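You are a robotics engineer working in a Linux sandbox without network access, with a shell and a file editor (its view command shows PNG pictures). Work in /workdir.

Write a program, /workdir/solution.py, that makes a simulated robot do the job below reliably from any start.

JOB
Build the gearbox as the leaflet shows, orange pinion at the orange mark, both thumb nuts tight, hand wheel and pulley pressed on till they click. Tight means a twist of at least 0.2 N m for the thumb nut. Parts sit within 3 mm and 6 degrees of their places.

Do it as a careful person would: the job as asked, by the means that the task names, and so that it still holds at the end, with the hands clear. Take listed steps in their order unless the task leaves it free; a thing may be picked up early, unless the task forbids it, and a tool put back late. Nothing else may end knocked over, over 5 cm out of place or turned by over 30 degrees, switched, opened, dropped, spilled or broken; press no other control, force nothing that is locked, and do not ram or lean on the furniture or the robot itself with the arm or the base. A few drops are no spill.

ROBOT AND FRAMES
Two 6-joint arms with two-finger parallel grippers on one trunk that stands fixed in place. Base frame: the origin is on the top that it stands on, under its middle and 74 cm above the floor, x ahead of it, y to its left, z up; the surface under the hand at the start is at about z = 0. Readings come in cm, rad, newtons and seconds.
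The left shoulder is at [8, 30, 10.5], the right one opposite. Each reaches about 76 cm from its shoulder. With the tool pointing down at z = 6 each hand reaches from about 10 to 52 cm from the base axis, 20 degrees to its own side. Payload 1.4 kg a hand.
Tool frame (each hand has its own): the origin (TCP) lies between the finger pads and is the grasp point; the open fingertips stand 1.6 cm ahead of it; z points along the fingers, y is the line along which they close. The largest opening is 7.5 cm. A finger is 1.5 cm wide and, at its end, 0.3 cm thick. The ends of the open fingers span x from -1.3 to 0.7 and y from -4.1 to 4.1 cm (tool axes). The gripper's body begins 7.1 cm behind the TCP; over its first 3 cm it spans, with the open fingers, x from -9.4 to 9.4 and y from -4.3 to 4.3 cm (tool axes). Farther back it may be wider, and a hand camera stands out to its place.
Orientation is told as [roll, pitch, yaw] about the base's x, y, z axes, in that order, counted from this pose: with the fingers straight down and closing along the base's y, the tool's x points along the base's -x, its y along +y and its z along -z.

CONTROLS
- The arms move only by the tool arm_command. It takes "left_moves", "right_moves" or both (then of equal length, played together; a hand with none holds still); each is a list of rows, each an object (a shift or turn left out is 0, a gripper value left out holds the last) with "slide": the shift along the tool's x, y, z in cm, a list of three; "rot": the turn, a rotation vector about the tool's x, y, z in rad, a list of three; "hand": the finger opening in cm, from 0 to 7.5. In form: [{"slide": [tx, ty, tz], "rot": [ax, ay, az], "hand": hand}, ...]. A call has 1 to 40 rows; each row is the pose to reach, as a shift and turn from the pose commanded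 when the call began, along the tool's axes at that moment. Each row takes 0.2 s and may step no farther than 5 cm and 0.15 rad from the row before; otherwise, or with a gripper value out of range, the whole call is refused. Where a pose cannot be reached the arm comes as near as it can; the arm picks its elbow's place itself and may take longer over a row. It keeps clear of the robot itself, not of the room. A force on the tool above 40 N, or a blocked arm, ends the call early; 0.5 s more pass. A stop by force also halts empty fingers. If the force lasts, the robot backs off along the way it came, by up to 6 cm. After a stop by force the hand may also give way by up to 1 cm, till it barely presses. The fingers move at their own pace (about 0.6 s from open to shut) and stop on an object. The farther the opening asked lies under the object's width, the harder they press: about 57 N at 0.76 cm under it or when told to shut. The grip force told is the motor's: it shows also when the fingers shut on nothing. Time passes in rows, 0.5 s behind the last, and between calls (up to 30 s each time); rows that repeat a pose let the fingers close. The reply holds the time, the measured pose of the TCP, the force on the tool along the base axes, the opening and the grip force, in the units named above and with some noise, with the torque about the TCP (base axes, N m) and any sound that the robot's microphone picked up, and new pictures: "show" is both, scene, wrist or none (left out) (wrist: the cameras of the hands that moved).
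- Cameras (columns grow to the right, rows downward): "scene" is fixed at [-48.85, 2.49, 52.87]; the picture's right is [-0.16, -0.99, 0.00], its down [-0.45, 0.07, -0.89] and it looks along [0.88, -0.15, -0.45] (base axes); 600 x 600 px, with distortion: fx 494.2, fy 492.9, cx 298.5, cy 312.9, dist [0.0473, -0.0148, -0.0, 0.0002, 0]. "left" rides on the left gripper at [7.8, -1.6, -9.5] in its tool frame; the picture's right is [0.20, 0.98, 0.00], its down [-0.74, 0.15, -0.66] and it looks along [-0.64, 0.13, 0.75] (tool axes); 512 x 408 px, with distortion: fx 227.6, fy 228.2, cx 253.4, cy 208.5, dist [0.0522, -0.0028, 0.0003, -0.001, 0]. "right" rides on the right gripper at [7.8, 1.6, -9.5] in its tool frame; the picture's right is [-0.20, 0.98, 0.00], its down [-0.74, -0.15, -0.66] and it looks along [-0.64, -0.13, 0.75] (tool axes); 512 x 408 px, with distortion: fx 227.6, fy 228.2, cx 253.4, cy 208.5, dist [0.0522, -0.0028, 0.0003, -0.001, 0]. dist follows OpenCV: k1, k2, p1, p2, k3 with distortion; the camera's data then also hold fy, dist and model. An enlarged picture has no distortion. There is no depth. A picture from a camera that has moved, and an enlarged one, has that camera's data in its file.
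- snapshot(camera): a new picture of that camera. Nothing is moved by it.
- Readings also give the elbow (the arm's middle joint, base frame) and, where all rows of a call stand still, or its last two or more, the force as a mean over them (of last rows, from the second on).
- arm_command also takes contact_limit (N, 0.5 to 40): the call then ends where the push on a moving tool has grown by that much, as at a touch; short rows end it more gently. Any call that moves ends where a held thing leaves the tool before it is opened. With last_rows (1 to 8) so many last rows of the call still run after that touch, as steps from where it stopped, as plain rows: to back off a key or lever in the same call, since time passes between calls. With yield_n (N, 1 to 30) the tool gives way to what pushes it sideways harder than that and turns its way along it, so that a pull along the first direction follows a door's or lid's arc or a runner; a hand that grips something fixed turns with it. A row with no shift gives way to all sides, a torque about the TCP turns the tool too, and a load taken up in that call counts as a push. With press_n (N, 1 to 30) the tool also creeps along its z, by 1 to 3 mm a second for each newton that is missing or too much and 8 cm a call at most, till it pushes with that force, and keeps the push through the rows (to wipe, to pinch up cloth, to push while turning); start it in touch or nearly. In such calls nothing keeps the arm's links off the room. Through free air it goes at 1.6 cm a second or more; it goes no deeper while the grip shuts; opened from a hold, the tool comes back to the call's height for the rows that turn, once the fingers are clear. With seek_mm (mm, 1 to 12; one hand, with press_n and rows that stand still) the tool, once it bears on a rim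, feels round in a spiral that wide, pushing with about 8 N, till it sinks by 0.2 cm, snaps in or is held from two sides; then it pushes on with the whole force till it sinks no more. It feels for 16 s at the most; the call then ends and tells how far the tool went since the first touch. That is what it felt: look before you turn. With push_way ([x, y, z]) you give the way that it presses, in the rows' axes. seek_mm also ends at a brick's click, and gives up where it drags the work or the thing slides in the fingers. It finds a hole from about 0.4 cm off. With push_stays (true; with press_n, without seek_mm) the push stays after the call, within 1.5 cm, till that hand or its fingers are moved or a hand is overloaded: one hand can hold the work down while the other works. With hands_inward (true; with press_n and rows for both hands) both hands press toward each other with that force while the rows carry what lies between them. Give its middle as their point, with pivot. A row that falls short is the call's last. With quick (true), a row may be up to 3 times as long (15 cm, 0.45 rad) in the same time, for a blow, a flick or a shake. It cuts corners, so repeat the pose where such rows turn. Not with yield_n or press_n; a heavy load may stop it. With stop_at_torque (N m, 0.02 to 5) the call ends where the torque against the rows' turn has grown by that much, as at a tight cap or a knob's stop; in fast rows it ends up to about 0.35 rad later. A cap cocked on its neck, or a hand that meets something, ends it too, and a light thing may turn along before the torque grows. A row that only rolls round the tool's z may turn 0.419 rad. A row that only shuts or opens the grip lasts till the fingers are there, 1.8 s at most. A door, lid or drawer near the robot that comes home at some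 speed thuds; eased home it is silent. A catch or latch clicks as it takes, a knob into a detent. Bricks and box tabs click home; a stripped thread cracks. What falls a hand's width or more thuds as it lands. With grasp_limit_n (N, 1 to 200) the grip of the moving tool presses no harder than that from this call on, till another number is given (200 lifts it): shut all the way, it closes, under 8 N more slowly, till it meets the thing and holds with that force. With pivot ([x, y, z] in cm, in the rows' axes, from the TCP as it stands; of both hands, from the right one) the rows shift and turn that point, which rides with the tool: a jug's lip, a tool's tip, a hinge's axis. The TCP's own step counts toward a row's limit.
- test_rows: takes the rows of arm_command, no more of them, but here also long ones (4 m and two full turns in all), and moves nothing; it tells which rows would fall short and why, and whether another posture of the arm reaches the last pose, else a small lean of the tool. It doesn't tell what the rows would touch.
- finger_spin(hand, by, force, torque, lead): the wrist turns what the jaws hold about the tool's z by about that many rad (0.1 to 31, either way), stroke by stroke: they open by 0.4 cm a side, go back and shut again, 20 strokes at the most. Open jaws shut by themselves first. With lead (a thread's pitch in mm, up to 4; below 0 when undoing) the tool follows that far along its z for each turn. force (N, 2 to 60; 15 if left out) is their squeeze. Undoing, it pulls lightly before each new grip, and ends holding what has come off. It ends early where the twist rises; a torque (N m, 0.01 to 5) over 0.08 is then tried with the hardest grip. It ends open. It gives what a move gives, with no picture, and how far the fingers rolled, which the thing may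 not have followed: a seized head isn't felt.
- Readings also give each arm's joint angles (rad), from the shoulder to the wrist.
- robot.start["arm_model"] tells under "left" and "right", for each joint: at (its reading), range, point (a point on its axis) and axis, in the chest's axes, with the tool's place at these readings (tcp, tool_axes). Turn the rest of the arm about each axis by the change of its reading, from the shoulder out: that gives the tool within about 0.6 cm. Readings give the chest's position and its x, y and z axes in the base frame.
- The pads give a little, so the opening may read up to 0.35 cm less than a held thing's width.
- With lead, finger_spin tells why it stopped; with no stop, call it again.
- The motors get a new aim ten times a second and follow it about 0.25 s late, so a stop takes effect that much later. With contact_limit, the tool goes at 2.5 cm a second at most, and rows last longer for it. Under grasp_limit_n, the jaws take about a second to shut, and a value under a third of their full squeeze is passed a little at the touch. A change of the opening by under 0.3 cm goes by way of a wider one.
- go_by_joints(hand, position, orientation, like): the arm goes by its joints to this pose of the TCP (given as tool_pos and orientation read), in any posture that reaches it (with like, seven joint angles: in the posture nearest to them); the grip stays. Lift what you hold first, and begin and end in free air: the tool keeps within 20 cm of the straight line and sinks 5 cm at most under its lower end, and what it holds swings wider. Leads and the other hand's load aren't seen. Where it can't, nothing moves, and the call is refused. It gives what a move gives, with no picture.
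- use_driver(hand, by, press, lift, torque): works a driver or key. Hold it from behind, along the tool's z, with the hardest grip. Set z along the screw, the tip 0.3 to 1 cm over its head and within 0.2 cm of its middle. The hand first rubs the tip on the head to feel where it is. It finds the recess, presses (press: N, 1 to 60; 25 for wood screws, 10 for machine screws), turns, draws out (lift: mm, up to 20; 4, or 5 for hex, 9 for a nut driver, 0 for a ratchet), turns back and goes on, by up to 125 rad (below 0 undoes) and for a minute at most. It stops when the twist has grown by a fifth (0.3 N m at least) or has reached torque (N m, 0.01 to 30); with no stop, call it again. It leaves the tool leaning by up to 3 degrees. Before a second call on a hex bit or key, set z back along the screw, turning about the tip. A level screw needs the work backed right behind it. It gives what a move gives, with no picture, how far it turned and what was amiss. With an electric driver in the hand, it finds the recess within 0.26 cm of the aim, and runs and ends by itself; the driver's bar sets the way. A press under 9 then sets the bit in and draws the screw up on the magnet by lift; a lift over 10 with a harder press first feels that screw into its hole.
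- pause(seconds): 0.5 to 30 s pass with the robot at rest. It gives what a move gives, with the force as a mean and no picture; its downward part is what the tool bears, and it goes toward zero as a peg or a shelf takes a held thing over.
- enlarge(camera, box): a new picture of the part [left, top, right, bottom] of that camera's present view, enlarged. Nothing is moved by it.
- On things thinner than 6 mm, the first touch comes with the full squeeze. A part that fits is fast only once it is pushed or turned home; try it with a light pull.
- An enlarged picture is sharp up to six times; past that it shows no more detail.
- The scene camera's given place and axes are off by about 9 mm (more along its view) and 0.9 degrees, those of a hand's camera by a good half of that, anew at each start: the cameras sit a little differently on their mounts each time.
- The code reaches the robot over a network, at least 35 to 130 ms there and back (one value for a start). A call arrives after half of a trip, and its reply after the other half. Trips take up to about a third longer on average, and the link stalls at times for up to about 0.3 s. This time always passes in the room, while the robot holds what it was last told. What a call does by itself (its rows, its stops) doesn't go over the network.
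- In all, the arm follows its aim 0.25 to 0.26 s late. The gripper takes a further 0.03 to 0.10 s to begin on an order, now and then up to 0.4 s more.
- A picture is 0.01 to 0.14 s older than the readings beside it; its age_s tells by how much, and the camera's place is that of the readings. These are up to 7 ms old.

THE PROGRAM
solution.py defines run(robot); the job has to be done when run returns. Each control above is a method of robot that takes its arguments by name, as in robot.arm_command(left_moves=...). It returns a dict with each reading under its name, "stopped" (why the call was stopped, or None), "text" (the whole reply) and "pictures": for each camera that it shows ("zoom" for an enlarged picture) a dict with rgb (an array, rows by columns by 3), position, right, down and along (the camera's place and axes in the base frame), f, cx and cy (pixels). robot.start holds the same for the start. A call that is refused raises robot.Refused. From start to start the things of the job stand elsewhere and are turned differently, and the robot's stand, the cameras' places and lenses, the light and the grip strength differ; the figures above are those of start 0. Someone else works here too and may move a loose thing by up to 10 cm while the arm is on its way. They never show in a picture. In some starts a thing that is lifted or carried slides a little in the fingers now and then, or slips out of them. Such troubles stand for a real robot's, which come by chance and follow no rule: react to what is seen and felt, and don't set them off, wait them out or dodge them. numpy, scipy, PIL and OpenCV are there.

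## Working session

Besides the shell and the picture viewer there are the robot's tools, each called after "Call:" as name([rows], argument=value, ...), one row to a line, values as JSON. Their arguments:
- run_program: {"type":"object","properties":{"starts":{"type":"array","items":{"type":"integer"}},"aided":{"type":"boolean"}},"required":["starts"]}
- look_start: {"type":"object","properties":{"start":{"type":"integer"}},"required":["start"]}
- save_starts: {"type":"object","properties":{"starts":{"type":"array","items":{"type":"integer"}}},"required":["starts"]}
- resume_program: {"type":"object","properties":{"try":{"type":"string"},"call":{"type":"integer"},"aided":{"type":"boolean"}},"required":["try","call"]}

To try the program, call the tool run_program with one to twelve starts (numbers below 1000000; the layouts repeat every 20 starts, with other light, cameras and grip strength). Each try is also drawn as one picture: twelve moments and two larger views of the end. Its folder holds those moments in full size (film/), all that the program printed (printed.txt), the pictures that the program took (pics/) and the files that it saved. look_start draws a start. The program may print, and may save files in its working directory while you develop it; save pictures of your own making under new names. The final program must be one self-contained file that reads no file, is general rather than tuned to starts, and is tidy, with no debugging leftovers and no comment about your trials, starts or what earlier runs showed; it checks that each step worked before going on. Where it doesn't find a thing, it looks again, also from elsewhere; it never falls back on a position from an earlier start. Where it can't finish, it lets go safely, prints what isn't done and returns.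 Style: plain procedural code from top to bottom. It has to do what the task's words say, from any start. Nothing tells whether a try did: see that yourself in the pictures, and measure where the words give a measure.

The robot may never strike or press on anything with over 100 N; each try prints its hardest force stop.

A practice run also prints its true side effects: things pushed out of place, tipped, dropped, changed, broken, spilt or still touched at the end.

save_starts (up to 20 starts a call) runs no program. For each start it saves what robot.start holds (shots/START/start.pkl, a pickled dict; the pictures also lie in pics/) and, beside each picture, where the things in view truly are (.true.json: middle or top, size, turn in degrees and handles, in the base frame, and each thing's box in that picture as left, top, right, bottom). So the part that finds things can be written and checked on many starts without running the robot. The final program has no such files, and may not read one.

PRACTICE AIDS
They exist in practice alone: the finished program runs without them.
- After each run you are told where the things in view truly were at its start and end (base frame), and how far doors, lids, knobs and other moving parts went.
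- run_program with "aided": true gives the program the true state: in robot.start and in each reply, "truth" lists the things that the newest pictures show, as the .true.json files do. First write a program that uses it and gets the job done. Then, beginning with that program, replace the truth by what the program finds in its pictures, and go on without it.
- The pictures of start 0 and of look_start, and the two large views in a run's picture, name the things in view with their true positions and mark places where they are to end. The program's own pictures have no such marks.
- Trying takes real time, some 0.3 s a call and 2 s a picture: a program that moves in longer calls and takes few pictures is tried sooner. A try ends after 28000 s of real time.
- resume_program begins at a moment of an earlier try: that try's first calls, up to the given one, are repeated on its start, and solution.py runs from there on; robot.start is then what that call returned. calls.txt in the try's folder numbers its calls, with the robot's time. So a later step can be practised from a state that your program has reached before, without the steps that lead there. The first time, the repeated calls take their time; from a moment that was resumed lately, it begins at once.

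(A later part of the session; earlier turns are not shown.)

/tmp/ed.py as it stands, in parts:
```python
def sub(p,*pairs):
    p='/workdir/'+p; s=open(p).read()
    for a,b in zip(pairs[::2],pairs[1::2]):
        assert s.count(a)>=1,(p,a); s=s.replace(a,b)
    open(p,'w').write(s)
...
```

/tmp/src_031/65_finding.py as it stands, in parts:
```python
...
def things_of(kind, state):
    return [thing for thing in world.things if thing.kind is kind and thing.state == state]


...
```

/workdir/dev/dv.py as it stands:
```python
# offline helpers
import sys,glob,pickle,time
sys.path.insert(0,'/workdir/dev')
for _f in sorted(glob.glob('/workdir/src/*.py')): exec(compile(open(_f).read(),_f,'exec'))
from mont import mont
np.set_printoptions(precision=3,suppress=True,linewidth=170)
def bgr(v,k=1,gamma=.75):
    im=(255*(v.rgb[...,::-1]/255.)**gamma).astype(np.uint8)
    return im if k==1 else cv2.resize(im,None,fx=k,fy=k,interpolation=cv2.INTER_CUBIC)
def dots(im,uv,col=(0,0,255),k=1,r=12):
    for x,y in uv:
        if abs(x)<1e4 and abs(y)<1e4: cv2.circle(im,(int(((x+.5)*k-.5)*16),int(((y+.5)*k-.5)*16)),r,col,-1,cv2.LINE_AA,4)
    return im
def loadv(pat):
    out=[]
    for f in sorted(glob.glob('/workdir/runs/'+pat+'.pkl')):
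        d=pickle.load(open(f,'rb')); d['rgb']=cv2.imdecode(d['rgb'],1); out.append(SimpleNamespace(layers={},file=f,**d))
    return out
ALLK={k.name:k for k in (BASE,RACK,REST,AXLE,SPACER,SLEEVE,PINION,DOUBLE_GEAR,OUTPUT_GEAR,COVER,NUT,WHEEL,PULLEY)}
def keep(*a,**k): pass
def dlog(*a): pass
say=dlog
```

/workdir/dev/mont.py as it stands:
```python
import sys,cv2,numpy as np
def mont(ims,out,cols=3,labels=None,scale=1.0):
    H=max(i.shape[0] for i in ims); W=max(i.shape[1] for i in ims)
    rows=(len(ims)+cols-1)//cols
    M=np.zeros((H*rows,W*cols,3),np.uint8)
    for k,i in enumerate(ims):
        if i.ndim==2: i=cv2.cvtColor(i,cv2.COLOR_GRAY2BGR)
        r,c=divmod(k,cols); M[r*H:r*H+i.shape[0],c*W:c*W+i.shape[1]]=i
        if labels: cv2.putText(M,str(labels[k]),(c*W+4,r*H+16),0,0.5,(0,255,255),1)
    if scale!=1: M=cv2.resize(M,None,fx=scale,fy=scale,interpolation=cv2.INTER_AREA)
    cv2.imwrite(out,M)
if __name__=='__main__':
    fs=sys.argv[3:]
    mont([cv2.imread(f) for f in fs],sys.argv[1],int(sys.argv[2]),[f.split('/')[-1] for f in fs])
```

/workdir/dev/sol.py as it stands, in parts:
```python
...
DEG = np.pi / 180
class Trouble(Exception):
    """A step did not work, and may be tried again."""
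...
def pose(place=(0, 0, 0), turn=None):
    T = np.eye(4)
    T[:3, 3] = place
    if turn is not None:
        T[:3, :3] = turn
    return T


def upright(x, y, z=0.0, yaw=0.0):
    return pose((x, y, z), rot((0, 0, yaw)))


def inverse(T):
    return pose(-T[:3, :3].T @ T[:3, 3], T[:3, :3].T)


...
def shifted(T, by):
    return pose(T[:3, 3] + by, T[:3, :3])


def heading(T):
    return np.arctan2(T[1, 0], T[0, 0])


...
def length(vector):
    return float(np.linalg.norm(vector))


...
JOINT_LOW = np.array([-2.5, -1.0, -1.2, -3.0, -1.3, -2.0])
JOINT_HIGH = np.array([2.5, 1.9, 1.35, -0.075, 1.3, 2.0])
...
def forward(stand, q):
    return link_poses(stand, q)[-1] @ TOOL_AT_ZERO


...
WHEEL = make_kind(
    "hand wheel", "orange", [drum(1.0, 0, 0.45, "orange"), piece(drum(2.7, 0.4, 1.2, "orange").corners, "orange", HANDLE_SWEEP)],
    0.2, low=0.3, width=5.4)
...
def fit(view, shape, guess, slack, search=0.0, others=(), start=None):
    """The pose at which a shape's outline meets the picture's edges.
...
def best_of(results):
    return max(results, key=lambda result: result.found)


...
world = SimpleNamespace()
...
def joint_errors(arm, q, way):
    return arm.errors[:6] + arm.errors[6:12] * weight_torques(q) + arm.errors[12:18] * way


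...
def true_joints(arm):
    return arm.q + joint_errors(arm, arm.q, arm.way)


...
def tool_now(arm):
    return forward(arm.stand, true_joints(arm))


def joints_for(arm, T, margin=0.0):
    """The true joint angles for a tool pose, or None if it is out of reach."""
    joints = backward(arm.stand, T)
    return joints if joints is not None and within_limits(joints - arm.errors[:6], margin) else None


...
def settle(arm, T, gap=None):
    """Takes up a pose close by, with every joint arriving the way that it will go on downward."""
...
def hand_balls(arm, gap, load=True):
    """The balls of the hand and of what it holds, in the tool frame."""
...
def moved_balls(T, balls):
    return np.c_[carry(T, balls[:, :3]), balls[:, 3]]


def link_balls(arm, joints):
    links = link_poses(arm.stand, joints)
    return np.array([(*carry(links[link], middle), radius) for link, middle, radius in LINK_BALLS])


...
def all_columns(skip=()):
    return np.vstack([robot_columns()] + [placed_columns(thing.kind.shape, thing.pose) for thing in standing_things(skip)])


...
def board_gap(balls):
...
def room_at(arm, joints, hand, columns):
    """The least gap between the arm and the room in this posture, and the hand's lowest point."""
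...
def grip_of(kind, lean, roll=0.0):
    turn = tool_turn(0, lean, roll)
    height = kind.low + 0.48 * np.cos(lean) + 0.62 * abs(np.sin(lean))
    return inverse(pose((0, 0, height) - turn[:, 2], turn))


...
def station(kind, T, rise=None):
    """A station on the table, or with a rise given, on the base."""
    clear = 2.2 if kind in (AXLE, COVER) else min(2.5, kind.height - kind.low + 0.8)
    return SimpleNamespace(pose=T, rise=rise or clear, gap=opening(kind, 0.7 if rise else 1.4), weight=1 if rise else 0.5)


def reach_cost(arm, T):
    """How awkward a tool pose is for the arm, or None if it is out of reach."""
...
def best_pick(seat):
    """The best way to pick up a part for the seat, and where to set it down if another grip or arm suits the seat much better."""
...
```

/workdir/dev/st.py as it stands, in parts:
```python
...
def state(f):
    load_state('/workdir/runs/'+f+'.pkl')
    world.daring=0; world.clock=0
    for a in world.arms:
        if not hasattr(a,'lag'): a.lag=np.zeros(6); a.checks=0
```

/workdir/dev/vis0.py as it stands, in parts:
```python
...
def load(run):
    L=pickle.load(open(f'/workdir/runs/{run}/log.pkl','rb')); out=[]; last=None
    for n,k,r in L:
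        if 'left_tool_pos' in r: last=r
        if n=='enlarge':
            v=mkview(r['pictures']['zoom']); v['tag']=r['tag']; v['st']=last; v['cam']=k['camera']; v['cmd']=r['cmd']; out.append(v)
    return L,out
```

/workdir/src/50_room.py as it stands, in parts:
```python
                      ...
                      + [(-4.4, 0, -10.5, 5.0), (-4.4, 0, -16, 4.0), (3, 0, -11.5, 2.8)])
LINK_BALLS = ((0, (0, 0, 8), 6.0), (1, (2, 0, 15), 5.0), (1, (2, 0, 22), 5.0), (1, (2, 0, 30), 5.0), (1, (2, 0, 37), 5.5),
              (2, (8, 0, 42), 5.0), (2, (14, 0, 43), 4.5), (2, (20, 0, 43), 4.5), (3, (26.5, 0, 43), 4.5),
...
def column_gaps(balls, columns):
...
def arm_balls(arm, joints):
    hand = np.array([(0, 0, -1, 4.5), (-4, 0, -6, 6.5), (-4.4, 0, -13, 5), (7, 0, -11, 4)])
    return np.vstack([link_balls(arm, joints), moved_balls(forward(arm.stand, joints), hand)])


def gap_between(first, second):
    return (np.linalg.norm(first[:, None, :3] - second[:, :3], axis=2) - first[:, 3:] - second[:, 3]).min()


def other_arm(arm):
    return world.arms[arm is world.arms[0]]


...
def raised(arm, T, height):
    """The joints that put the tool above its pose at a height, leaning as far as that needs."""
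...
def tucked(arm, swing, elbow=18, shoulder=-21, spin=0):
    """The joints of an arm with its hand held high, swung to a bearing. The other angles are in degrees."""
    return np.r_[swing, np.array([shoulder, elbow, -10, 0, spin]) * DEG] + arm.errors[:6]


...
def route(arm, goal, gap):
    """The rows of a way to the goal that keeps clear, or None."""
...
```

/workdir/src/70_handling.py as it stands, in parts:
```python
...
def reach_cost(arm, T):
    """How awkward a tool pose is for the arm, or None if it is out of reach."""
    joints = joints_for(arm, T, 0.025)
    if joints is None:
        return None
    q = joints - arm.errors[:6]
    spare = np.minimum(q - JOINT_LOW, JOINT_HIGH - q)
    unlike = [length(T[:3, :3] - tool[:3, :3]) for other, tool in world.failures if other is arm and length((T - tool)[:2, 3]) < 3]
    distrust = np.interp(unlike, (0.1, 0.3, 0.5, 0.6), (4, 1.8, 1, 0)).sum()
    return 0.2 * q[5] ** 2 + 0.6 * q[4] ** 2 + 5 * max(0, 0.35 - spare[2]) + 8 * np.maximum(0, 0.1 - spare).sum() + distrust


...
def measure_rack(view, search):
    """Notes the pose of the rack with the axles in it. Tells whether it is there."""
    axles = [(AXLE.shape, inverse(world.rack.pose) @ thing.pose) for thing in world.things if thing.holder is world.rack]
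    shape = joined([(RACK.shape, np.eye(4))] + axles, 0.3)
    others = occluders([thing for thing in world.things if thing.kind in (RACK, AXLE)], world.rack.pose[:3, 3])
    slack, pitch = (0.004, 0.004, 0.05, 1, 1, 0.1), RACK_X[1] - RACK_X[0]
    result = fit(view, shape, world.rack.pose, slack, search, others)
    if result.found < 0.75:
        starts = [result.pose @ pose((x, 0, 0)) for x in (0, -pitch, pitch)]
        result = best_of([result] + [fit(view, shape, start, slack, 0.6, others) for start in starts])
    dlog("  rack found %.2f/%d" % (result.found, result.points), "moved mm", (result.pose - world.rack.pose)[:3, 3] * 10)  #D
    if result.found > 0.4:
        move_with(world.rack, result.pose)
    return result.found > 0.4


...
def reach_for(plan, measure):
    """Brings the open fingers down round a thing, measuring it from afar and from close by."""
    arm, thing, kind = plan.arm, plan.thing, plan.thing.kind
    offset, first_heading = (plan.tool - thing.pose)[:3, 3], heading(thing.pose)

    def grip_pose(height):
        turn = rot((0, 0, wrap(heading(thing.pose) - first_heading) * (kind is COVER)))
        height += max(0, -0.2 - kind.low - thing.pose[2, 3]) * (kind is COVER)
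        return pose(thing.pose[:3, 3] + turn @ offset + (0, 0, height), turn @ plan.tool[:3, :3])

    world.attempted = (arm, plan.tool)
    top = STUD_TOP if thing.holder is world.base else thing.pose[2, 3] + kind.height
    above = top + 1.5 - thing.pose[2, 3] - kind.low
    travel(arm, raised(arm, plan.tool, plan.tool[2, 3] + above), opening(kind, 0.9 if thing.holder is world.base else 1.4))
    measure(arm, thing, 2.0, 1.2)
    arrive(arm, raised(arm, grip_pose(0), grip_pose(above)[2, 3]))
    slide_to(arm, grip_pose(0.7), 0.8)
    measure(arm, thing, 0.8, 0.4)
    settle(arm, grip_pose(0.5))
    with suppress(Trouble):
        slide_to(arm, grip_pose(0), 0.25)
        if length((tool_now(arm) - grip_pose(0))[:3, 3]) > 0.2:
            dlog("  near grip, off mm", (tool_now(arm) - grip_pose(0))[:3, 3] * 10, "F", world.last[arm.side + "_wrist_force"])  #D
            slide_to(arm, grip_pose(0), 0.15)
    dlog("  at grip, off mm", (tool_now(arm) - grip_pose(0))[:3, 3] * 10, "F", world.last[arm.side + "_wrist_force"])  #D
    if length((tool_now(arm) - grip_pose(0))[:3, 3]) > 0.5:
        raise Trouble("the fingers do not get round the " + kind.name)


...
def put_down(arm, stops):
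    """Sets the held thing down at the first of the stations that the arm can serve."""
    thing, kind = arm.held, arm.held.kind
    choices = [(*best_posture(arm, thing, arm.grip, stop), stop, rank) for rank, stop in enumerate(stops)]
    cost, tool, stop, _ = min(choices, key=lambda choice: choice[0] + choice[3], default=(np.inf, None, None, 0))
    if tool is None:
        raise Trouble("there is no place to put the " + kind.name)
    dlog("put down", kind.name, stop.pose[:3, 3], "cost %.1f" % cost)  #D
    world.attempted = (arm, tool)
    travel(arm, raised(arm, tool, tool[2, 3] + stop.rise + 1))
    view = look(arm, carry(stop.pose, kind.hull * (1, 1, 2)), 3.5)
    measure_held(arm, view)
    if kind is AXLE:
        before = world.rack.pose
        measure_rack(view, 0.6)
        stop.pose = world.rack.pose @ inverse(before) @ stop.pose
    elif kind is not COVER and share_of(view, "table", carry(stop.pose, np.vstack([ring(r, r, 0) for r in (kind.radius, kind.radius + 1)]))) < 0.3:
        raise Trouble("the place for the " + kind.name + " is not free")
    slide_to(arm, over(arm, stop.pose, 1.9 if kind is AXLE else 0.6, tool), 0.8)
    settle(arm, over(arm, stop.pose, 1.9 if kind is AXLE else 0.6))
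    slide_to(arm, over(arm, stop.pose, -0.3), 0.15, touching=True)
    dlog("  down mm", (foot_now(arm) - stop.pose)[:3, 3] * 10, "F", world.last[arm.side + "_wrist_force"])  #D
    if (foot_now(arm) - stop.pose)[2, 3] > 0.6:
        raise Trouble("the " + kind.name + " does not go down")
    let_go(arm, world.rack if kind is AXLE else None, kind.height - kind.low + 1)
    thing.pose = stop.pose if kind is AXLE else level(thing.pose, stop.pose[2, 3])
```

```bash
cd /workdir/dev; python3 - <<'E'
from dv import *
vs=loadv('032_start114/v/003[6789]_*')+loadv('032_start114/v/004[01]_*')
ims=[cv2.resize(bgr(v),(512,408)) for v in vs]
cv2.imwrite('/tmp/a.png',np.vstack([np.hstack(ims[:3]),np.hstack(ims[3:6])]))
E
grep -h "rack found" ../runs/032_start*/dlog.txt | awk '{print $5,$8,$9,$10,$11}' | sort | head -30 | tr '\n' '|'; grep -n "arrive off" ../runs/03[12]_start*/dlog.txt | cut -c9-110 | awk '{gsub(/[\[\]]/," "); n=NF; if (sqrt($(n)^2+$(n-1)^2+$(n-2)^2)>8) print}' | head -40
```

```text
0.13/130 [-8.58 -2.3 -0.06] |0.28/306 [ 0.64 10.7 0.14]|0.29/304 [ 0.68 10.69 0.07]|0.36/208 [18.9 43.33 0.18] |0.36/276 [11.45 6.74 4.03] |0.58/154 [0.32 0.25 0.05] |0.60/173 [-0.51 -0.69 0.18] |0.60/277 [-0.13 0.17 0.33] |0.67/207 [-0.25 0.98 1.2 ]|0.68/243 [ 0.45 -0.08 0.11]|0.69/146 [ 0.45 -0.27 -0.01]|0.69/227 [0.41 0.19 0.58] |0.70/191 [ 0.08 -0.36 -0.12]|0.71/214 [-3.74 -1.45 -0.16] |0.72/252 [ 0.12 -0.03 -0.02]|0.73/214 [-0.58 -0.24 0.63] |0.74/165 [ 0.56 -0.13 0.62]|0.74/236 [ 2.41 1.89 -0.47]|0.74/351 [ 0.63 -0.42 -0.83]|0.75/204 [0.81 0.18 0.02] |0.75/209 [-0.1 0.55 0.56] |0.75/211 [-0.66 0.55 1.34] |0.75/217 [ 0.31 -1.55 0.04]|0.76/201 [ 0.32 0.1 -0.38]|0.76/202 [ 0.11 1.55 -0.03]|0.76/205 [-0.1 0.48 0.09] |0.76/206 [-0.03 0.65 -0.12] |0.76/217 [-0.2 0.65 -0.17] |0.76/233 [-0.22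 1.69 0.19] |0.77/141 [ -8.96 -33.82 -0.41]|031_start110/dlog.txt:164: 232 433s    arrive off mm   4.12 -7.37 15.38 
032_start111/dlog.txt:404: 707 1217s    arrive off mm  17.68  4.2   4.24 
032_start111/dlog.txt:405: 708 1218s    arrive off mm  12.24  2.38 -6.19 
032_start111/dlog.txt:406: 709 1219s    arrive off mm  31.21  7.53 27.54 
032_start111/dlog.txt:411: 716 1228s    arrive off mm  6.48 1.99 7.86 
032_start111/dlog.txt:412: 717 1229s    arrive off mm   -7.53  -1.65 -16.44 
032_start115/dlog.txt:80: 111 194s    arrive off mm  1.23 0.07 8.6  
032_start115/dlog.txt:159: 210 362s    arrive off mm   0.2   1.65 13.49 
```

View /tmp/a.png

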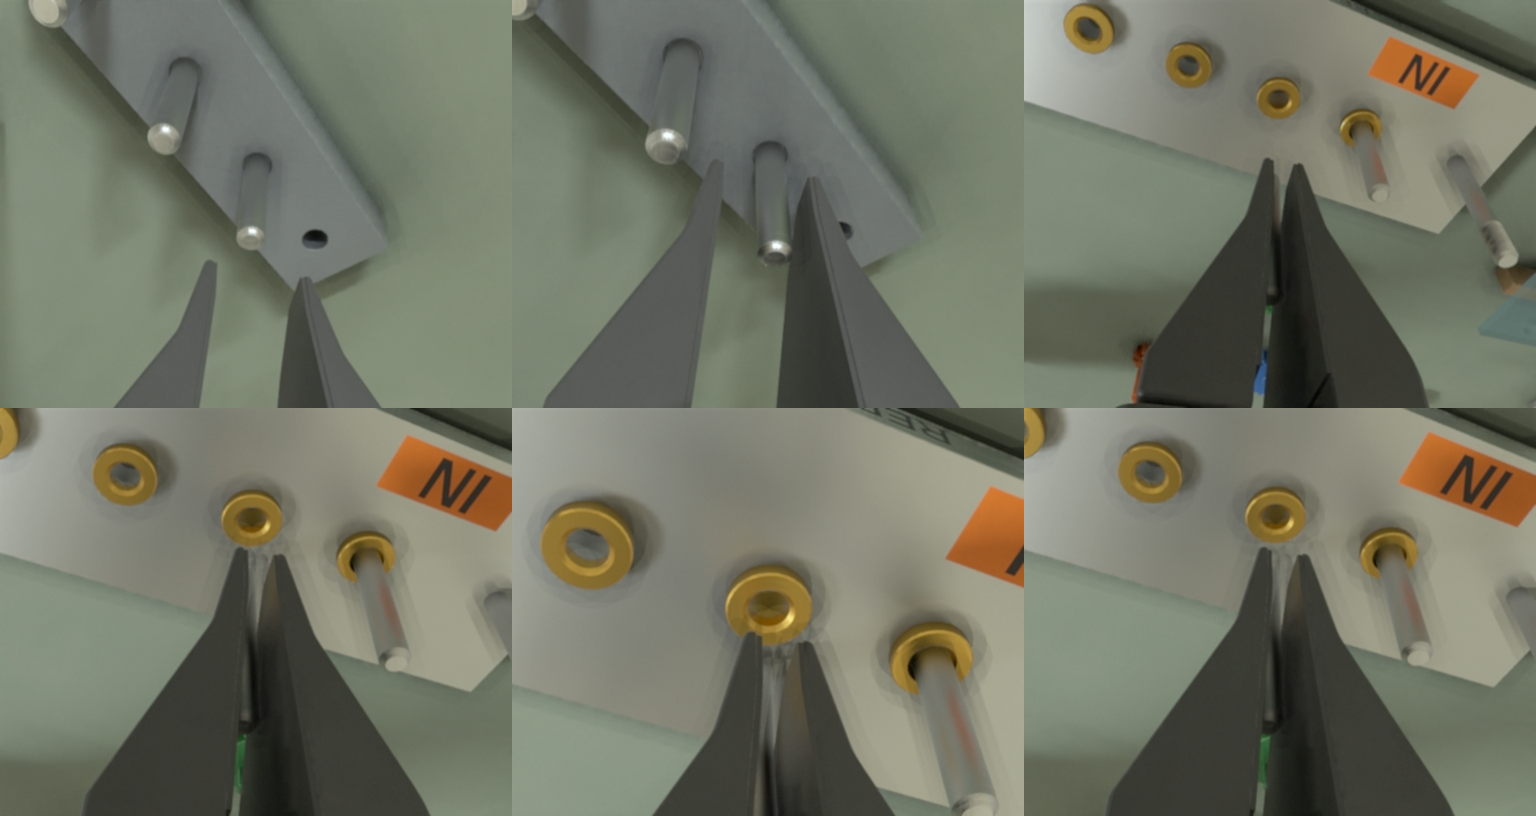

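View /workdir/runs/032_start116/film.png

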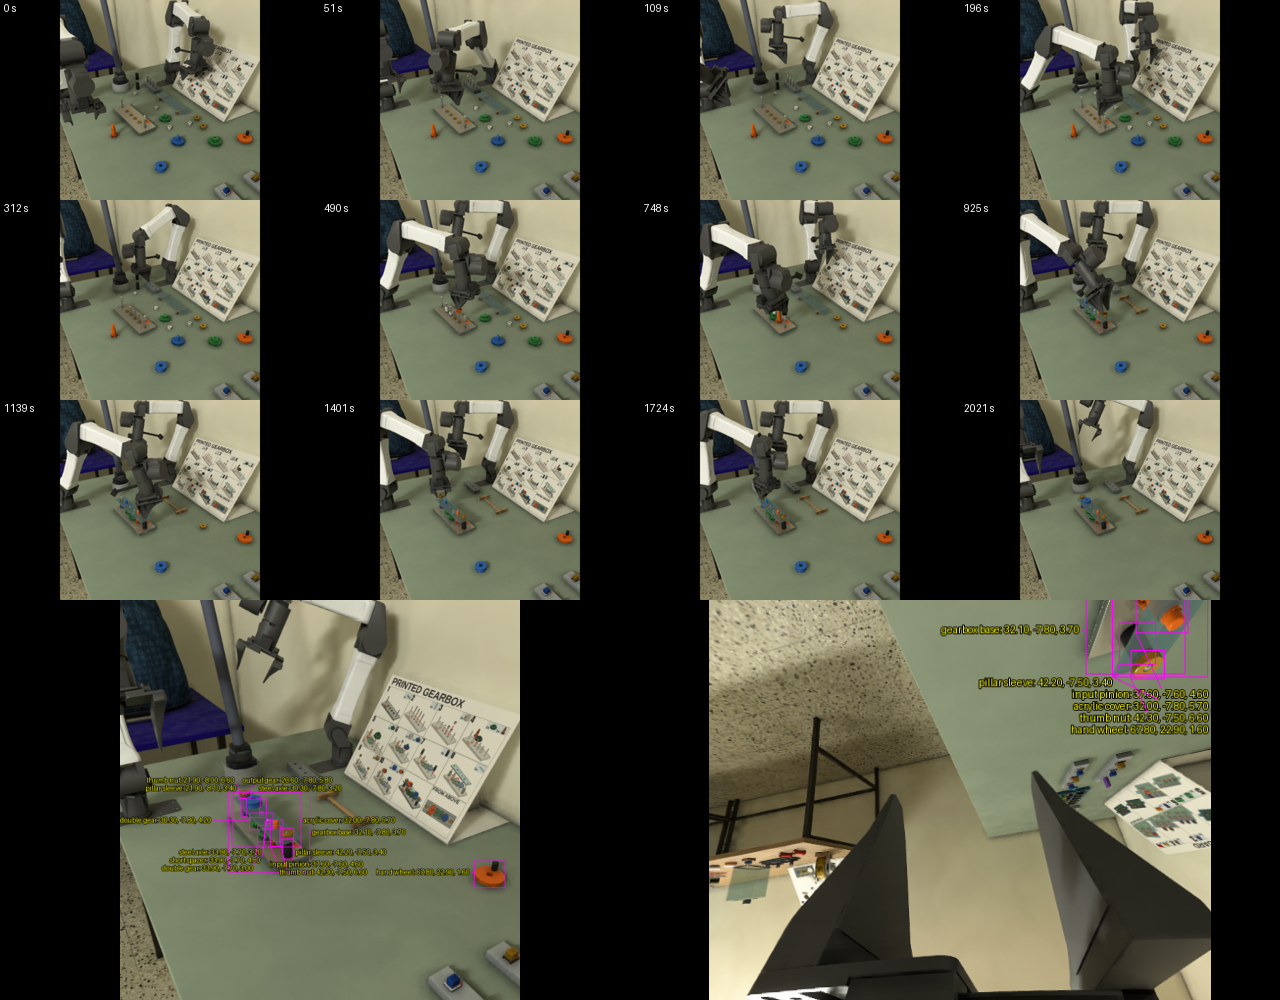

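```bash
cd /workdir/dev; cat > t_k4.py <<'E'
from t_j2 import *
state('032_start116/state1039'); world.failures=[]; world.daring=0
t=things_of(WHEEL,'loose')[0]; print(t.pose[:3,3],[(b.pose[:3,3].round(1),round(heading(b.pose)/DEG),b.half,b.height,b.lean) for b in world.boards])
arm=world.arms[0]; stop=station(WHEEL,t.pose); print(stop.rise,JOINT_LOW/DEG,JOINT_HIGH/DEG)
for lean in (24,30,36,42,47,51):
    grip=grip_of(WHEEL,lean*DEG); res=[]
    for spin in np.arange(72)*5*DEG:
        tool=stop.pose@upright(0,0,0,spin)@inverse(grip)
        costs=[reach_cost(arm,shifted(tool,(0,0,z))) for z in (stop.rise,0)]
        if None in costs: continue
        hand=hand_balls(arm,stop.gap,False); j=joints_for(arm,tool); b=moved_balls(tool,hand)
        body=moved_balls(tool,hand[hand[:,3]>0])
        res.append((round(float(room_at(arm,j,hand,all_columns([t]))[0]),2),round(board_gap(b),1),round(board_gap(link_balls(arm,j)[1:]),1),[round(board_gap(x[None]),1) for x in link_balls(arm,j)[1:]],round((body[:,2]-body[:,3]).min(),1),(j/DEG).round().astype(int).tolist()))
    print(lean,len(res),str(sorted(res)[-1:]).replace('np.float64',''))
E
python3 t_k4.py; awk '$1>=704 && $1<=718' ../runs/032_start111/moves.txt | python3 -c "
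import sys,numpy as np
np.set_printoptions(precision=1,suppress=True,linewidth=200)
for l in sys.stdin:
    v=np.array(l.split(),float); print(int(v[0]),'q',v[21:27]*57.3,'aim',v[33:39]*57.3)
"; sed -n '/^def note_boards/,/^def things_of/p' ../src/65_finding.py; python3 - <<'E'
import json,glob
for f in sorted(glob.glob(f'/workdir/shots/16/pics/*.true.json')):
    d=json.load(open(f)); L=d if isinstance(d,list) else d.get('things',d)
    print([t for t in L if 'leaf' in t['name'] or 'wheel' in t['name']])
E
```

```text
[67.473 22.302  0.   ] [(array([34.6, 24.9,  0. ]), -3, 21.5, 27.0, 0.4363323129985824), (array([35.4, 42.9,  0. ]), -3, 200.0, 200.0, 0.0)]
2.5 [-143.239  -57.296  -68.755 -171.887  -74.485 -114.592] [143.239 108.862  77.349  -4.297  74.485 114.592]
24 0 []
30 0 []
36 8 [(-2.69, (4.4), (-2.1), [(-2.1), (-0.2), (2.1), (3.6), (6.4), (7.5), (7.6), (7.7), (10.5), (10.6)], (4.3), [-9, 63, -52, -45, -11, -16])]
42 16 [(-2.3, (4.4), (-1.7), [(-1.7), (0.5), (3.3), (5.2), (8.0), (8.8), (8.8), (8.7), (11.1), (11.1)], (2.9), [-11, 58, -39, -56, -20, -24])]
47 19 [(-2.07, (4.0), (-1.5), [(-1.5), (0.9), (4.0), (6.1), (8.7), (9.2), (8.9), (8.6), (10.8), (10.6)], (1.6), [-12, 53, -28, -67, -22, -23])]
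51 21 [(-1.91, (3.7), (-1.3), [(-1.3), (1.2), (4.4), (6.7), (9.3), (9.9), (9.6), (9.2), (11.5), (11.3)], (0.6), [-13, 52, -24, -71, -28, -27])]
707 q [ 16.1  58.4 -58.1 -18.3  11.2  56. ] aim [ 15.8  59.9 -59.  -13.4  11.8  55.5]
708 q [ 16.1  59.2 -57.3 -17.7  11.2  56.4] aim [ 15.8  60.  -57.2 -13.4  11.8  56.9]
709 q [ 16.   56.9 -60.1 -19.9  11.3  56. ] aim [ 15.8  56.7 -59.2 -13.4  11.8  55.6]
710 q [ 16.5  59.5 -58.8 -17.6  10.8  56.5] aim [ 16.9  60.  -57.3 -13.4  10.2  56.9]
714 q [ 16.9  56.3 -53.9 -19.8   6.2  26.6] aim [ 17.2  55.3 -54.3 -18.9   5.7  26. ]
716 q [ 16.9  57.3 -57.2 -19.5   6.   26.5] aim [ 17.2  58.8 -57.1 -18.1   5.7  26. ]
717 q [ 17.   59.3 -55.6 -17.8   6.6  27. ] aim [ 17.2  58.8 -55.3 -18.    7.2  27.4]
718 q [ 16.9  57.1 -57.2 -19.    6.6  26.6] aim [ 17.3  55.6 -57.2 -19.6   7.2  26. ]
def note_boards(maps):
    """Notes the leaflets, which lean back from a straight foot on the table, and the wall behind them."""
    free = outside(all_columns(), 1.0)
    table = np.where(free, maps["table"], np.float32(0.8))
    paper = np.minimum(maps["paper"] * free, 0.8) - table
    found = best_boxes([(paper, 1.0, 0, 1.5, 20.5, 1), (paper, 0.6, 0, 7, 20.5, 4), (paper, -1.2, 0, -1, 21, 0.5),
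                        (table, 0.8, 23, 2, 1.5, 2), (table, 0.8, -23, 2, 1.5, 2),
                        (nearness(world.base.pose, 18), 0.4 * (world.base.state != "lost"), 0, -25, 1, 1)], 2 * np.pi, 3)
    dlog("leaflets", [(round(s, 2), T[:2, 3], round(heading(T) / DEG)) for s, T in found])  #D
    first = found[0][1]
    in_line = [T for _, T in found if abs(carry(inverse(first), T[:3, 3])[1]) < 7 and abs(wrap(heading(T) - heading(first))) < 0.2]
    world.boards = [SimpleNamespace(pose=T, half=21.5, lean=25 * DEG, height=27.0) for T in in_line]
    world.boards.append(SimpleNamespace(pose=first @ pose((0, 18, 0)), half=200.0, lean=0.0, height=200.0))


def things_of(kind, state):
[]
[]
[]
```

```bash
cd /workdir; sed -n '/== spacer on axle 2/,/== output gear/p' runs/032_start112/dlog.txt | cut -c1-210 | head -40; echo; sed -n '/== cover/,/== thumb nut 1/p' runs/032_start118/dlog.txt | grep -v "hover" | cut -c1-170 | head -36; grep -B6 -A3 "do not get round" runs/032_start118/dlog.txt runs/032_start116/dlog.txt | cut -c20-200; grep -B5 "binds above" runs/032_start112/dlog.txt runs/031_start100/dlog.txt | cut -c20-220;  grep -A12 "binds above" runs/032_start112/dlog.txt | cut -c1-220
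```

```text
[331 553s] == spacer on axle 2 cpu 61
[331 553s] pick spacer right cost 1.9 lean 6 [14.31 17.3   0.  ]
[332 557s]   explored [[ 18.     2.46  20.43 -22.24  -0.46  -7.06]
 [ 66.61   6.92  10.01 -13.59   5.34 -39.33]
 [ 77.42  49.25 -40.55 -11.01   3.77  64.32]
 [ 77.    54.43 -46.34  -9.97   4.58  66.92]]
[334 564s]    !! ['right hand out of reach, approached as far as the arm can: row 9 (row 9: the arm would meet the other arm; short by 0.9 cm and 0.052 rad)']
[334 564s] short right row 9 of 17 aim [ 74.31  35.55 -26.29 -11.1    2.57  32.4 ] other [-14.67 -20.96  17.52 -10.48   0.37   0.33] tool [15.15  8.52  9.74] gap 3.0 body 7.0 apart 1.4
[334 564s] ! spacer on axle 2: the hand was stopped: it cannot go there
[336 566s]    !! ['right hand out of reach, approached as far as the arm can: row 1 (row 1: the arm would meet the other arm; short by 0.3 cm and 0.017 rad)']
[336 566s] short right row 1 of 1 aim [ 73.74  32.58 -23.61 -11.62   2.96  28.12] other [-14.82 -20.97  17.5  -10.45   0.22   0.19] tool [15.64  7.39 10.58] gap 3.0 body 7.6 apart 2.4
[337 566s]    !! ['right hand out of reach, approached as far as the arm can: row 1 (row 1: the arm would meet the other arm; short by 0.5 cm and 0.017 rad)']
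[337 566s] short right row 1 of 2 aim [ 73.69  33.96 -26.3   -9.31   2.86  28.18] other [-14.82 -20.97  17.5  -10.45   0.22   0.19] tool [15.66  7.44 10.87] gap 3.0 body 7.6 apart 2.1
[337 566s] pick spacer right cost 3.1 lean 6 [14.31 17.3   0.  ]
[338 570s]   explored None
[338 570s] ! spacer on axle 2: there is no clear way
[341 576s] pick spacer right cost 3.2 lean 18 [14.31 17.3   0.  ]
[341 576s]   explored None
[341 576s]   explored None
[342 583s]   explored None
[342 583s] ! spacer on axle 2: there is no clear way
[344 588s] pick spacer right cost 3.6 lean 18 [14.31 17.3   0.  ]
[346 593s]    !! ['right hand out of reach, approached as far as the arm can: row 2 (row 2: the arm would meet the other arm; short by 1.1 cm and 0.07 rad)']
[346 593s] short right row 2 of 19 aim [ 73.36  34.41 -25.52 -11.37   0.98  34.93] other [-14.66 -20.96  17.85 -10.29   0.5    0.4 ] tool [15.16  8.48 10.22] gap 3.0 body 7.6 apart 1.6
[346 593s] ! spacer on axle 2: the hand was stopped: it cannot go there
[348 594s] pick spacer right cost 3.8 lean 24 [14.31 17.3   0.  ]
[350 603s]    !! ['right hand out of reach, approached as far as the arm can: row 20 (row 20: the arm would meet the other arm; short by 1.5 cm and 0.017 rad)']
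[350 603s] short right row 20 of 22 aim [ 77.48  35.   -19.18 -37.26 -18.8  -39.35] other [-14.67 -20.92  17.88 -10.08   0.22   0.44] tool [13.74 17.42  7.6 ] gap 3.0 body -0.1 apart 1.5
[350 603s] ! spacer on axle 2: the hand was stopped: it cannot go there
[353 607s] pick spacer right cost 4.1 lean 18 [14.31 17.3   0.  ]
[354 611s]   explored [[ 77.22  39.   -32.9  -24.38 -17.75 -39.23]
 [ 71.4   28.74  -7.53 -39.42 -14.06 -22.41]
 [ 81.06  36.2  -33.74 -16.87  16.7   80.89]
 [ 81.28  49.81 -38.6  -13.63  16.81  80.88]]
[355 617s]    !! ['right hand out of reach, approached as far as the arm can: row 24 (row 24: the arm would meet the other arm; short by 0.9 cm and 0.017 rad)']
[355 617s] short right row 24 of 27 aim [ 81.47  44.09 -38.35 -14.15  16.4   81.46] other [-14.52 -20.82  17.76 -10.41   0.41   0.53] tool [13.68 17.68  8.57] gap 3.0 body -0.3 apart -0.5
[355 617s] ! spacer on axle 2: the hand was stopped: it cannot go there
[358 620s] pick spacer right cost 4.4 lean 24 [14.31 17.3   0.  ]
[361 628s]   stand spacer found 0.99/76 match 0.94 moved mm [-3.52  2.02 -3.41] z -0.34
[365 632s]   stand spacer found 1.00/73 match 0.91 moved mm [-0.46 -0.33 -0.89] z -0.43

[455 771s] == cover cpu 56
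[455 771s] pick cover right cost 0.6 lean 6 [44.  -1.5  1.6]
[458 780s]   stand cover found 0.97/177 match 1.00 moved mm [ 2.48 -0.55 -1.61] z 1.44
[459 782s]   arrive off mm [ 3.73 -0.39  1.42]
[462 785s]   stand cover found 0.97/180 match 1.00 moved mm [0.09 0.97 0.43] z 1.48
[464 788s]   near grip, off mm [ 2.28 -1.89  2.  ] F [9.7, 7.1, 1.2]
[465 790s]   at grip, off mm [ 2.03 -1.44  2.48] F [0.9, 0.1, -2.2]
[466 791s]   shut: gap 4.92 grip N 60.2
[469 796s]   held cover found 0.89/155 wide 0.89 moved mm [ 0.44 -0.07  0.19] wide [-0.03 -0.12  0.64] [-0.04 -0.02] gap 4.92
[469 796s]   base found 0.82/82 moved mm [-0.25 -1.07  1.79] turned -0.08
[472 800s]   held cover found 0.99/155 wide 0.99 moved mm [ 0.32 -0.1   0.21] wide [-0.12 -0.14  0.55] [-0.    0.08] gap 4.92
[476 808s]   entered mm [ 1.89  0.49 -1.37] F [2.7, 1.0, 8.2]
[480 811s]   held cover found 1.00/155 wide 1.00 moved mm [ 0.35 -0.09  0.22] wide [-0.12 -0.13  0.57] [-0.1   0.02] gap 4.92
[484 820s]   entered mm [ 2.32  0.86 -1.13] F [1.5, 1.8, 7.7]
[488 823s]   held cover found 1.00/156 wide 1.00 moved mm [ 0.34 -0.11  0.22] wide [-0.1  -0.15  0.6 ] [-0.09 -0.09] gap 4.92
[492 831s]   entered mm [ 2.03  0.18 -1.46] F [2.4, 1.7, 8.8]
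[496 834s]   held cover found 0.99/156 wide 0.99 moved mm [ 0.38 -0.11  0.22] wide [-0.11 -0.14  0.58] [-0.11 -0.09] gap 4.92
[500 843s]   entered mm [ 1.36  0.36 -1.5 ] F [2.1, 0.8, 8.3]
[504 846s]   held cover found 1.00/156 wide 0.99 moved mm [ 0.35 -0.1   0.22] wide [-0.11 -0.14  0.57] [-0.03 -0.12] gap 4.92
[508 854s]   entered mm [ 1.51  0.05 -1.29] F [1.6, 1.2, 7.2]
[512 858s]   held cover found 0.99/156 wide 0.99 moved mm [ 0.35 -0.1   0.22] wide [-0.11 -0.14  0.57] [-0.05 -0.12] gap 4.92
[516 866s]   entered mm [ 1.14  0.86 -1.38] F [1.6, 2.1, 7.7]
[520 869s]   held cover found 1.00/156 wide 0.99 moved mm [ 0.39 -0.11  0.22] wide [-0.09 -0.15  0.59] [-0.04 -0.14] gap 4.92
[524 878s]   entered mm [ 1.24  0.34 -2.93] F [1.3, -1.1, 4.5]
[526 879s] ! cover: the cover does not go in
[532 890s]   held cover found 0.95/156 wide 0.96 moved mm [ 0.09 -0.01  0.26] wide [-0.15 -0.05  0.58] [-0.09 -0.91] gap 4.92
[532 890s]   base found 0.86/85 moved mm [-1.27 -0.2  -1.05] turned 0.20
[535 894s]   held cover found 0.99/156 wide 1.00 moved mm [ 0.   -0.02  0.24] wide [-0.21 -0.05  0.46] [-0.08 -0.91] gap 4.92
[539 902s]   entered mm [ 2.53  1.2  -0.4 ] F [2.0, 2.5, 9.6]
[543 906s]   held cover found 0.99/156 wide 0.99 moved mm [ 0.08 -0.03  0.24] wide [-0.16 -0.06  0.5 ] [-0.04 -0.95] gap 4.92
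[547 914s]   entered mm [ 0.92  0.04 -8.81] F [0.1, 1.1, 1.2]
[548 916s]   home mm [0.84 0.8  5.38] F [1.1, 2.2, 9.9]
[550 922s]   home mm [0.83 1.43 1.44] F [-1.0, -1.6, 4.4]
[554 926s]   base found 1.00/86 moved mm [ 2.21 -1.06  0.27] turned -0.21
[554 926s]   seated cover found 0.99/177 off mm [ 0.02  0.43 -0.37]
[554 926s] == thumb nut 1 cpu 58
log.txt-[1089 1876s] == hand wheel cpu 115
log.txt-[1089 1876s] pick hand wheel right cost 0.8 lean 0 [ 51.71 -38.52   0.  ]
log.txt-[1091 1885s]   stand hand wheel found 0.90/104 match 0.89 moved mm [-1.33  2.84  1.63] z 0.16
log.txt-[1094 1889s]   stand hand wheel found 0.89/104 match 0.90 moved mm [-0.85 -2.34 -0.83] z 0.08
log.txt-[1096 1892s]   near grip, off mm [-1.53  0.72 -2.19] F [3.6, 0.1, 2.6]
log.txt-[1097 1893s]   at grip, off mm [ 3.72 -0.35  4.17] F [-0.8, 0.6, -2.1]
log.txt:[1097 1893s] ! hand wheel: the fingers do not get round the hand wheel
log.txt-[1100 1899s] pick hand wheel right cost 0.8 lean 0 [ 51.49 -38.47   0.08]
log.txt-[1102 1904s]   stand hand wheel found 0.92/104 match 0.92 moved mm [0.15 0.24 0.95] z 0.18
log.txt-[1105 1908s]   stand hand wheel found 0.90/104 match 0.91 moved mm [ 0.   -0.01 -1.32] z 0.04

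log.txt-[315 554s] ! double gear on axle 3: there is no clear way
log.txt-[317 559s] pick double gear left cost 6.4 lean 42 [63.05 11.71  0.  ]
log.txt-[320 568s]   stand double gear found 0.45/176 match 0.84 moved mm [ 3.06 -1.11  2.78] z 0.28
log.txt-[323 571s]   stand double gear found 0.31/163 match 0.70 moved mm [-1.76  2.22  1.22] z 0.40
log.txt-[325 575s]   near grip, off mm [ 1.56 -1.24  8.5 ] F [8.6, -5.5, 1.5]
log.txt-[326 577s]   at grip, off mm [ 2.26 -1.91  7.04] F [0.4, -0.4, -0.6]
log.txt:[326 577s] ! double gear on axle 3: the fingers do not get round the double gear
log.txt-[329 582s] pick double gear left cost 7.9 lean 42 [63.18 11.82  0.4 ]
log.txt-[331 585s]   stand double gear found 0.39/174 match 0.82 moved mm [-1.19  0.99 -1.08] z 0.29
log.txt-[334 589s]   stand double gear found 0.36/166 match 0.72 moved mm [-0.29 -0.08  1.5 ] z 0.44
log.txt-[985 1651s]   shut: gap 2.47 grip N 56.8
log.txt-[995 1666s]   stroke 38.2 [0.   0.05 0.06 0.04 0.05 0.1  0.38 0.42] drag [0.7  0.54 1.1  7.   4.3  3.8 ] mean [-0.13  0.1  -0.78 -0.84  0.44 -1.39]
log.txt-[997 1667s]   base found 0.66/83 moved mm [-1.62  2.32 -1.38] turned -0.29
log.txt-[997 1667s]   base in doubt [(0.48, 0.66), (0.36, 0.64), (0.24, 0.19), (0.51, 0.86)] [ 2.12  0.41 -6.76]
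log.txt-[997 1667s]   seated thumb nut 2 found 0.95/78 off mm [-2.22  4.21  4.58]
log.txt:[997 1667s] ! thumb nut 2: the thumb nut 2 binds above the cover

log.txt-[986 1747s]   shut: gap 2.46 grip N 57.3
log.txt-[997 1764s]   stroke 38.2 [0.04 0.02 0.06 0.05 0.   0.07 0.28 0.37 0.44] drag [0.66 0.27 1.06 7.7  3.5  3.3 ] mean [-0.12  0.13 -0.74 -0.16  0.34 -0.78]
log.txt-[999 1765s]   base found 0.60/83 moved mm [-0.6   3.91 -1.03] turned -0.02
log.txt-[999 1765s]   base in doubt [(0.48, 0.6), (0.28, 0.63), (0.29, 0.59), (0.41, 0.89)] [ 3.71  1.57 -6.76]
log.txt-[999 1765s]   seated thumb nut 2 found 0.90/78 off mm [-1.29  3.91  3.89]
log.txt:[999 1765s] ! thumb nut 2: the thumb nut 2 binds above the cover
[997 1667s] ! thumb nut 2: the thumb nut 2 binds above the cover
[999 1671s] screw right 31 lean 0
[1001 1678s]   base found 0.91/66 moved mm [-2.97  1.89  4.87] turned 0.54
[1001 1678s]   seated thumb nut 2 found 0.95/78 off mm [-0.86  0.17  0.94]
[1004 1681s]   base found 0.91/56 moved mm [ 0.67 -2.43  1.36] turned -0.17
[1004 1681s]   seated thumb nut 2 found 0.92/78 off mm [ 0.16  0.6  -0.67]
[1006 1684s]   at grip, off mm [-0.81 -0.99 -1.21] F [-1.2, -1.7, 2.5]
[1016 1700s]   idle [0.06 0.04 0.07 0.07 0.08 0.04 0.07 0.08 0.07 0.06]
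[1018 1706s]   base found 0.93/67 moved mm [0.13 0.01 0.1 ] turned -0.02
[1018 1706s]   seated thumb nut 2 found 0.82/80 off mm [ 0.29  0.79 -0.92]
[1020 1709s]   shut: gap 2.43 grip N 57.2
[1023 1712s]   stroke 0.3 [0.54] drag [0.89 0.66 0.93 3.9  2.2  2.8 ] mean [-0.89  0.66 -0.93 -3.9  -2.2  -2.8 ]
[1025 1714s]   base found 0.23/84 moved mm [-0.88  2.59 -3.23] turned -0.28
```

```bash
cd /workdir; cp -r src /tmp/src_032; cat > /tmp/e2.py <<'E'
exec(open('/workdir/dev/ed.py').read())
sub('src/70_handling.py','''    if result.found < 0.75:
        starts = [result.pose @ pose((x, 0, 0)) for x in (0, -pitch, pitch)]
        result = best_of([result] + [fit(view, shape, start, slack, 0.6, others) for start in starts])
''','''    if result.found < 0.65 and search > 1.7:
        result = best_of([result, fit(view, shape, result.pose, slack, 0.6, others)])
        along = best_of(fit(view, shape, result.pose @ pose((x, 0, 0)), slack, 0.6, others) for x in (-pitch, pitch))
        result = along if along.found > result.found + 0.12 else result
''','''    """Notes the pose of the rack with the axles in it. Tells whether it is there."""
''','''    """Notes the pose of the rack with the axles in it, in a wide search also a hole further on. Tells if it is there."""
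''','''    measure(arm, thing, 0.8, 0.4)
    settle(''','''    measure(arm, thing, 0.8, 0.4)
    if length((tool_now(arm) - grip_pose(0))[:2, 3]) > 1.5:
        raise Trouble("the " + kind.name + " is not between the fingers")
    settle(''',
'''    distrust = np.interp(unlike, (0.1, 0.3, 0.5, 0.6), (4, 1.8, 1, 0)).sum()
    return 0.2 * q[5] ** 2 + 0.6 * q[4] ** 2 + 5 * max(0, 0.35 - spare[2]) + 8 * np.maximum(0, 0.1 - spare).sum() + distrust
''','''    distrust = np.interp(unlike, (0.1, 0.3, 0.5, 0.6), (4.4, 2.3, 1.5, 0.7)).sum()
    crowding = 0.4 * max(0, 23 - length((T - other_arm(arm).stand)[:2, 3]))
    strain = 0.2 * q[5] ** 2 + 0.6 * q[4] ** 2 + 5 * max(0, 0.35 - spare[2]) + 8 * np.maximum(0, 0.1 - spare).sum()
    return strain + crowding + distrust
''','    cost, tool, stop, _ = min(choices','    cost, tool, stop, _ = min(choices')
sub('src/50_room.py','(1, (2, 0, 15), 5.0), (1, (2, 0, 22), 5.0)','(1, (2, 0, 15), 3.6), (1, (2, 0, 22), 4.4)')
E
python3 /tmp/e2.py; cd dev; cat > t_k5.py <<'E'
from t_j2 import *
state('032_start111/state702'); arm=world.arms[1]
print([(b.pose[:3,3].round(1),round(heading(b.pose)/DEG)) for b in world.boards])
for q in ([16.1,58.4,-58.1,-18.3,11.2,56.],[15.8,59.9,-59.,-13.4,11.8,55.5]):
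    j=np.array(q)*DEG; j=j+joint_errors(arm,j,np.zeros(6)); b=moved_balls(forward(arm.stand,j),hand_balls(arm,4)); g=[board_gap(x[None]) for x in b]; k=np.argmin(g)
    print(forward(arm.stand,j)[:3,3],min(g),b[k],hand_balls(arm,4)[k],[round(board_gap(x[None]),1) for x in link_balls(arm,j)[1:]],column_gaps(b,all_columns()).min())
state('032_start112/state331'); world.failures=[]
seat=[s for s in world.seats if not s.done][0]
for k in range(3):
    plan,relay=best_pick(seat); print(plan.arm.side,plan.cost,(joints_for(plan.arm,plan.tool)/DEG).round(),np.arccos(-plan.grip[2,2])/DEG,relay is not None); world.failures.append((plan.arm,plan.tool))
arm,other=world.arms[1],world.arms[0]; goal=np.array([77,54.4,-46.3,-10,4.6,67])*DEG; here=true_joints(arm)
needed=np.vstack([arm_balls(arm, here + share * (goal - here)) for share in (0.25, 0.5, 0.75, 1)])
for bend in ((18,-21),(-8,6),(5,-40),(-10,-35)):
    print(bend,[(int(s),round(float(room_at(other,tucked(other,s*DEG,*bend),hand_balls(other,7.5),all_columns())[0]),1),round(float(gap_between(needed,arm_balls(other,tucked(other,s*DEG,*bend))[2:])),1)) for s in range(-45,61,15)])
state('032_start116/state1039'); world.failures=[]
seat=world.seats[-1]
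for world.daring in (0,1,2):
    plan,relay=best_pick(seat)
    if plan.tool is not None:
        arm=plan.arm; goal=raised(arm,plan.tool,plan.tool[2,3]+4.4); t=time.time()
        print(world.daring,arm.side,plan.cost,(joints_for(arm,plan.tool)/DEG).round(),np.arccos(-plan.grip[2,2])/DEG,relay is not None,goal is not None and (goal/DEG).round(), goal is not None and room_at(arm,goal,hand_balls(arm,6.8),all_columns())[0], goal is not None and route(arm,goal,6.8) is not None,time.time()-t)
def dlog(*a): print(*a)
state('031_start119/state70')
for v in loadv('031_start119/v/003[2345]_stand_axle'):
    measure_rack(v,{'2':1.2,'3':1.8,'4':.4,'5':1.0}[v.file.split('_stand')[0][-1]]*1.6); print(world.rack.pose[:2,3])
E
python3 t_k5.py; ls ../runs/032_start111/pics | awk -F_ '$1>=700 && $1<=722' | head; ls ../runs/032_start111/v | grep -i "stand_thumb"
```

```text
[(array([50.1, 12.7,  0. ]), -93), (array([68.1, 12. ,  0. ]), -93)]
[ 57.818 -15.502   5.036] -0.20806264238341332 [ 66.225 -16.385  12.88    0.8  ] [-8.7  5.2 -5.5  0.8] [np.float64(38.5), np.float64(33.6), np.float64(28.4), np.float64(23.8), np.float64(20.8), np.float64(16.3), np.float64(11.0), np.float64(5.7), np.float64(2.1), np.float64(1.1)] 1.7962128901727812
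[ 56.071 -16.483   4.075] 0.8356101731953032 [ 65.15  -17.086  11.16    0.8  ] [-8.7  5.2 -5.5  0.8] [np.float64(38.4), np.float64(33.4), np.float64(28.0), np.float64(23.3), np.float64(20.2), np.float64(15.7), np.float64(10.4), np.float64(5.1), np.float64(1.7), np.float64(1.2)] 0.963931326214664
right 3.608473168490119 [ 77.  54. -40. -16.   5.  67.] 6.000000000000026 False
left 4.444985610476487 [-57. -14.  52. -38.   1. -17.] 0.0 True
left 4.8373926472103275 [-50. -17.  54. -37.   1. -40.] 0.0 True
(18, -21) [(-45, 3.0, -7.3), (-30, 3.0, -3.8), (-15, 1.3, -1.9), (0, -2.7, 0.1), (15, -5.9, 2.1), (30, -8.1, 4.1), (45, -8.9, 5.0), (60, -8.0, 4.4)]
(-8, 6) [(-45, 3.0, -8.9), (-30, -2.9, -4.7), (-15, -4.8, 0.6), (0, -11.3, 1.3), (15, -14.1, 2.2), (30, -14.6, 3.2), (45, -14.7, 4.3), (60, -14.5, 5.2)]
(5, -40) [(-45, 3.0, -6.4), (-30, 3.0, -5.4), (-15, 3.0, -3.1), (0, 2.1, -0.0), (15, 0.4, 3.1), (30, -0.5, 4.5), (45, -0.2, 3.4), (60, -0.2, 2.4)]
(-10, -35) [(-45, 3.0, -1.4), (-30, 3.0, 0.4), (-15, 3.0, 2.2), (0, 2.1, 4.2), (15, 0.4, 6.1), (30, -0.4, 5.0), (45, -0.1, 4.0), (60, -0.3, 3.3)]
1 left 7.616601109040077 [-12.  53. -28. -67. -22. -23.] 47.0 False [-12.  52. -35. -58. -22. -23.] 0.18080551303733505 False 2.2178661823272705
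2 left 5.304695442693826 [ -8.  61. -48. -48.  -4.  -7.] 36.0 False [ -8.  66. -67. -34.  -4.  -6.] 0.1187525168759076 True 0.06823205947875977
[43.298 52.245]
[43.294 52.247]
[43.29  52.262]
[43.291 52.277]
712_zoom.json
712_zoom.png
0112_stand_thumb_nut.pkl
0113_stand_thumb_nut.pkl
0133_stand_thumb_nut.pkl
0134_stand_thumb_nut.pkl
0135_stand_thumb_nut.pkl
```

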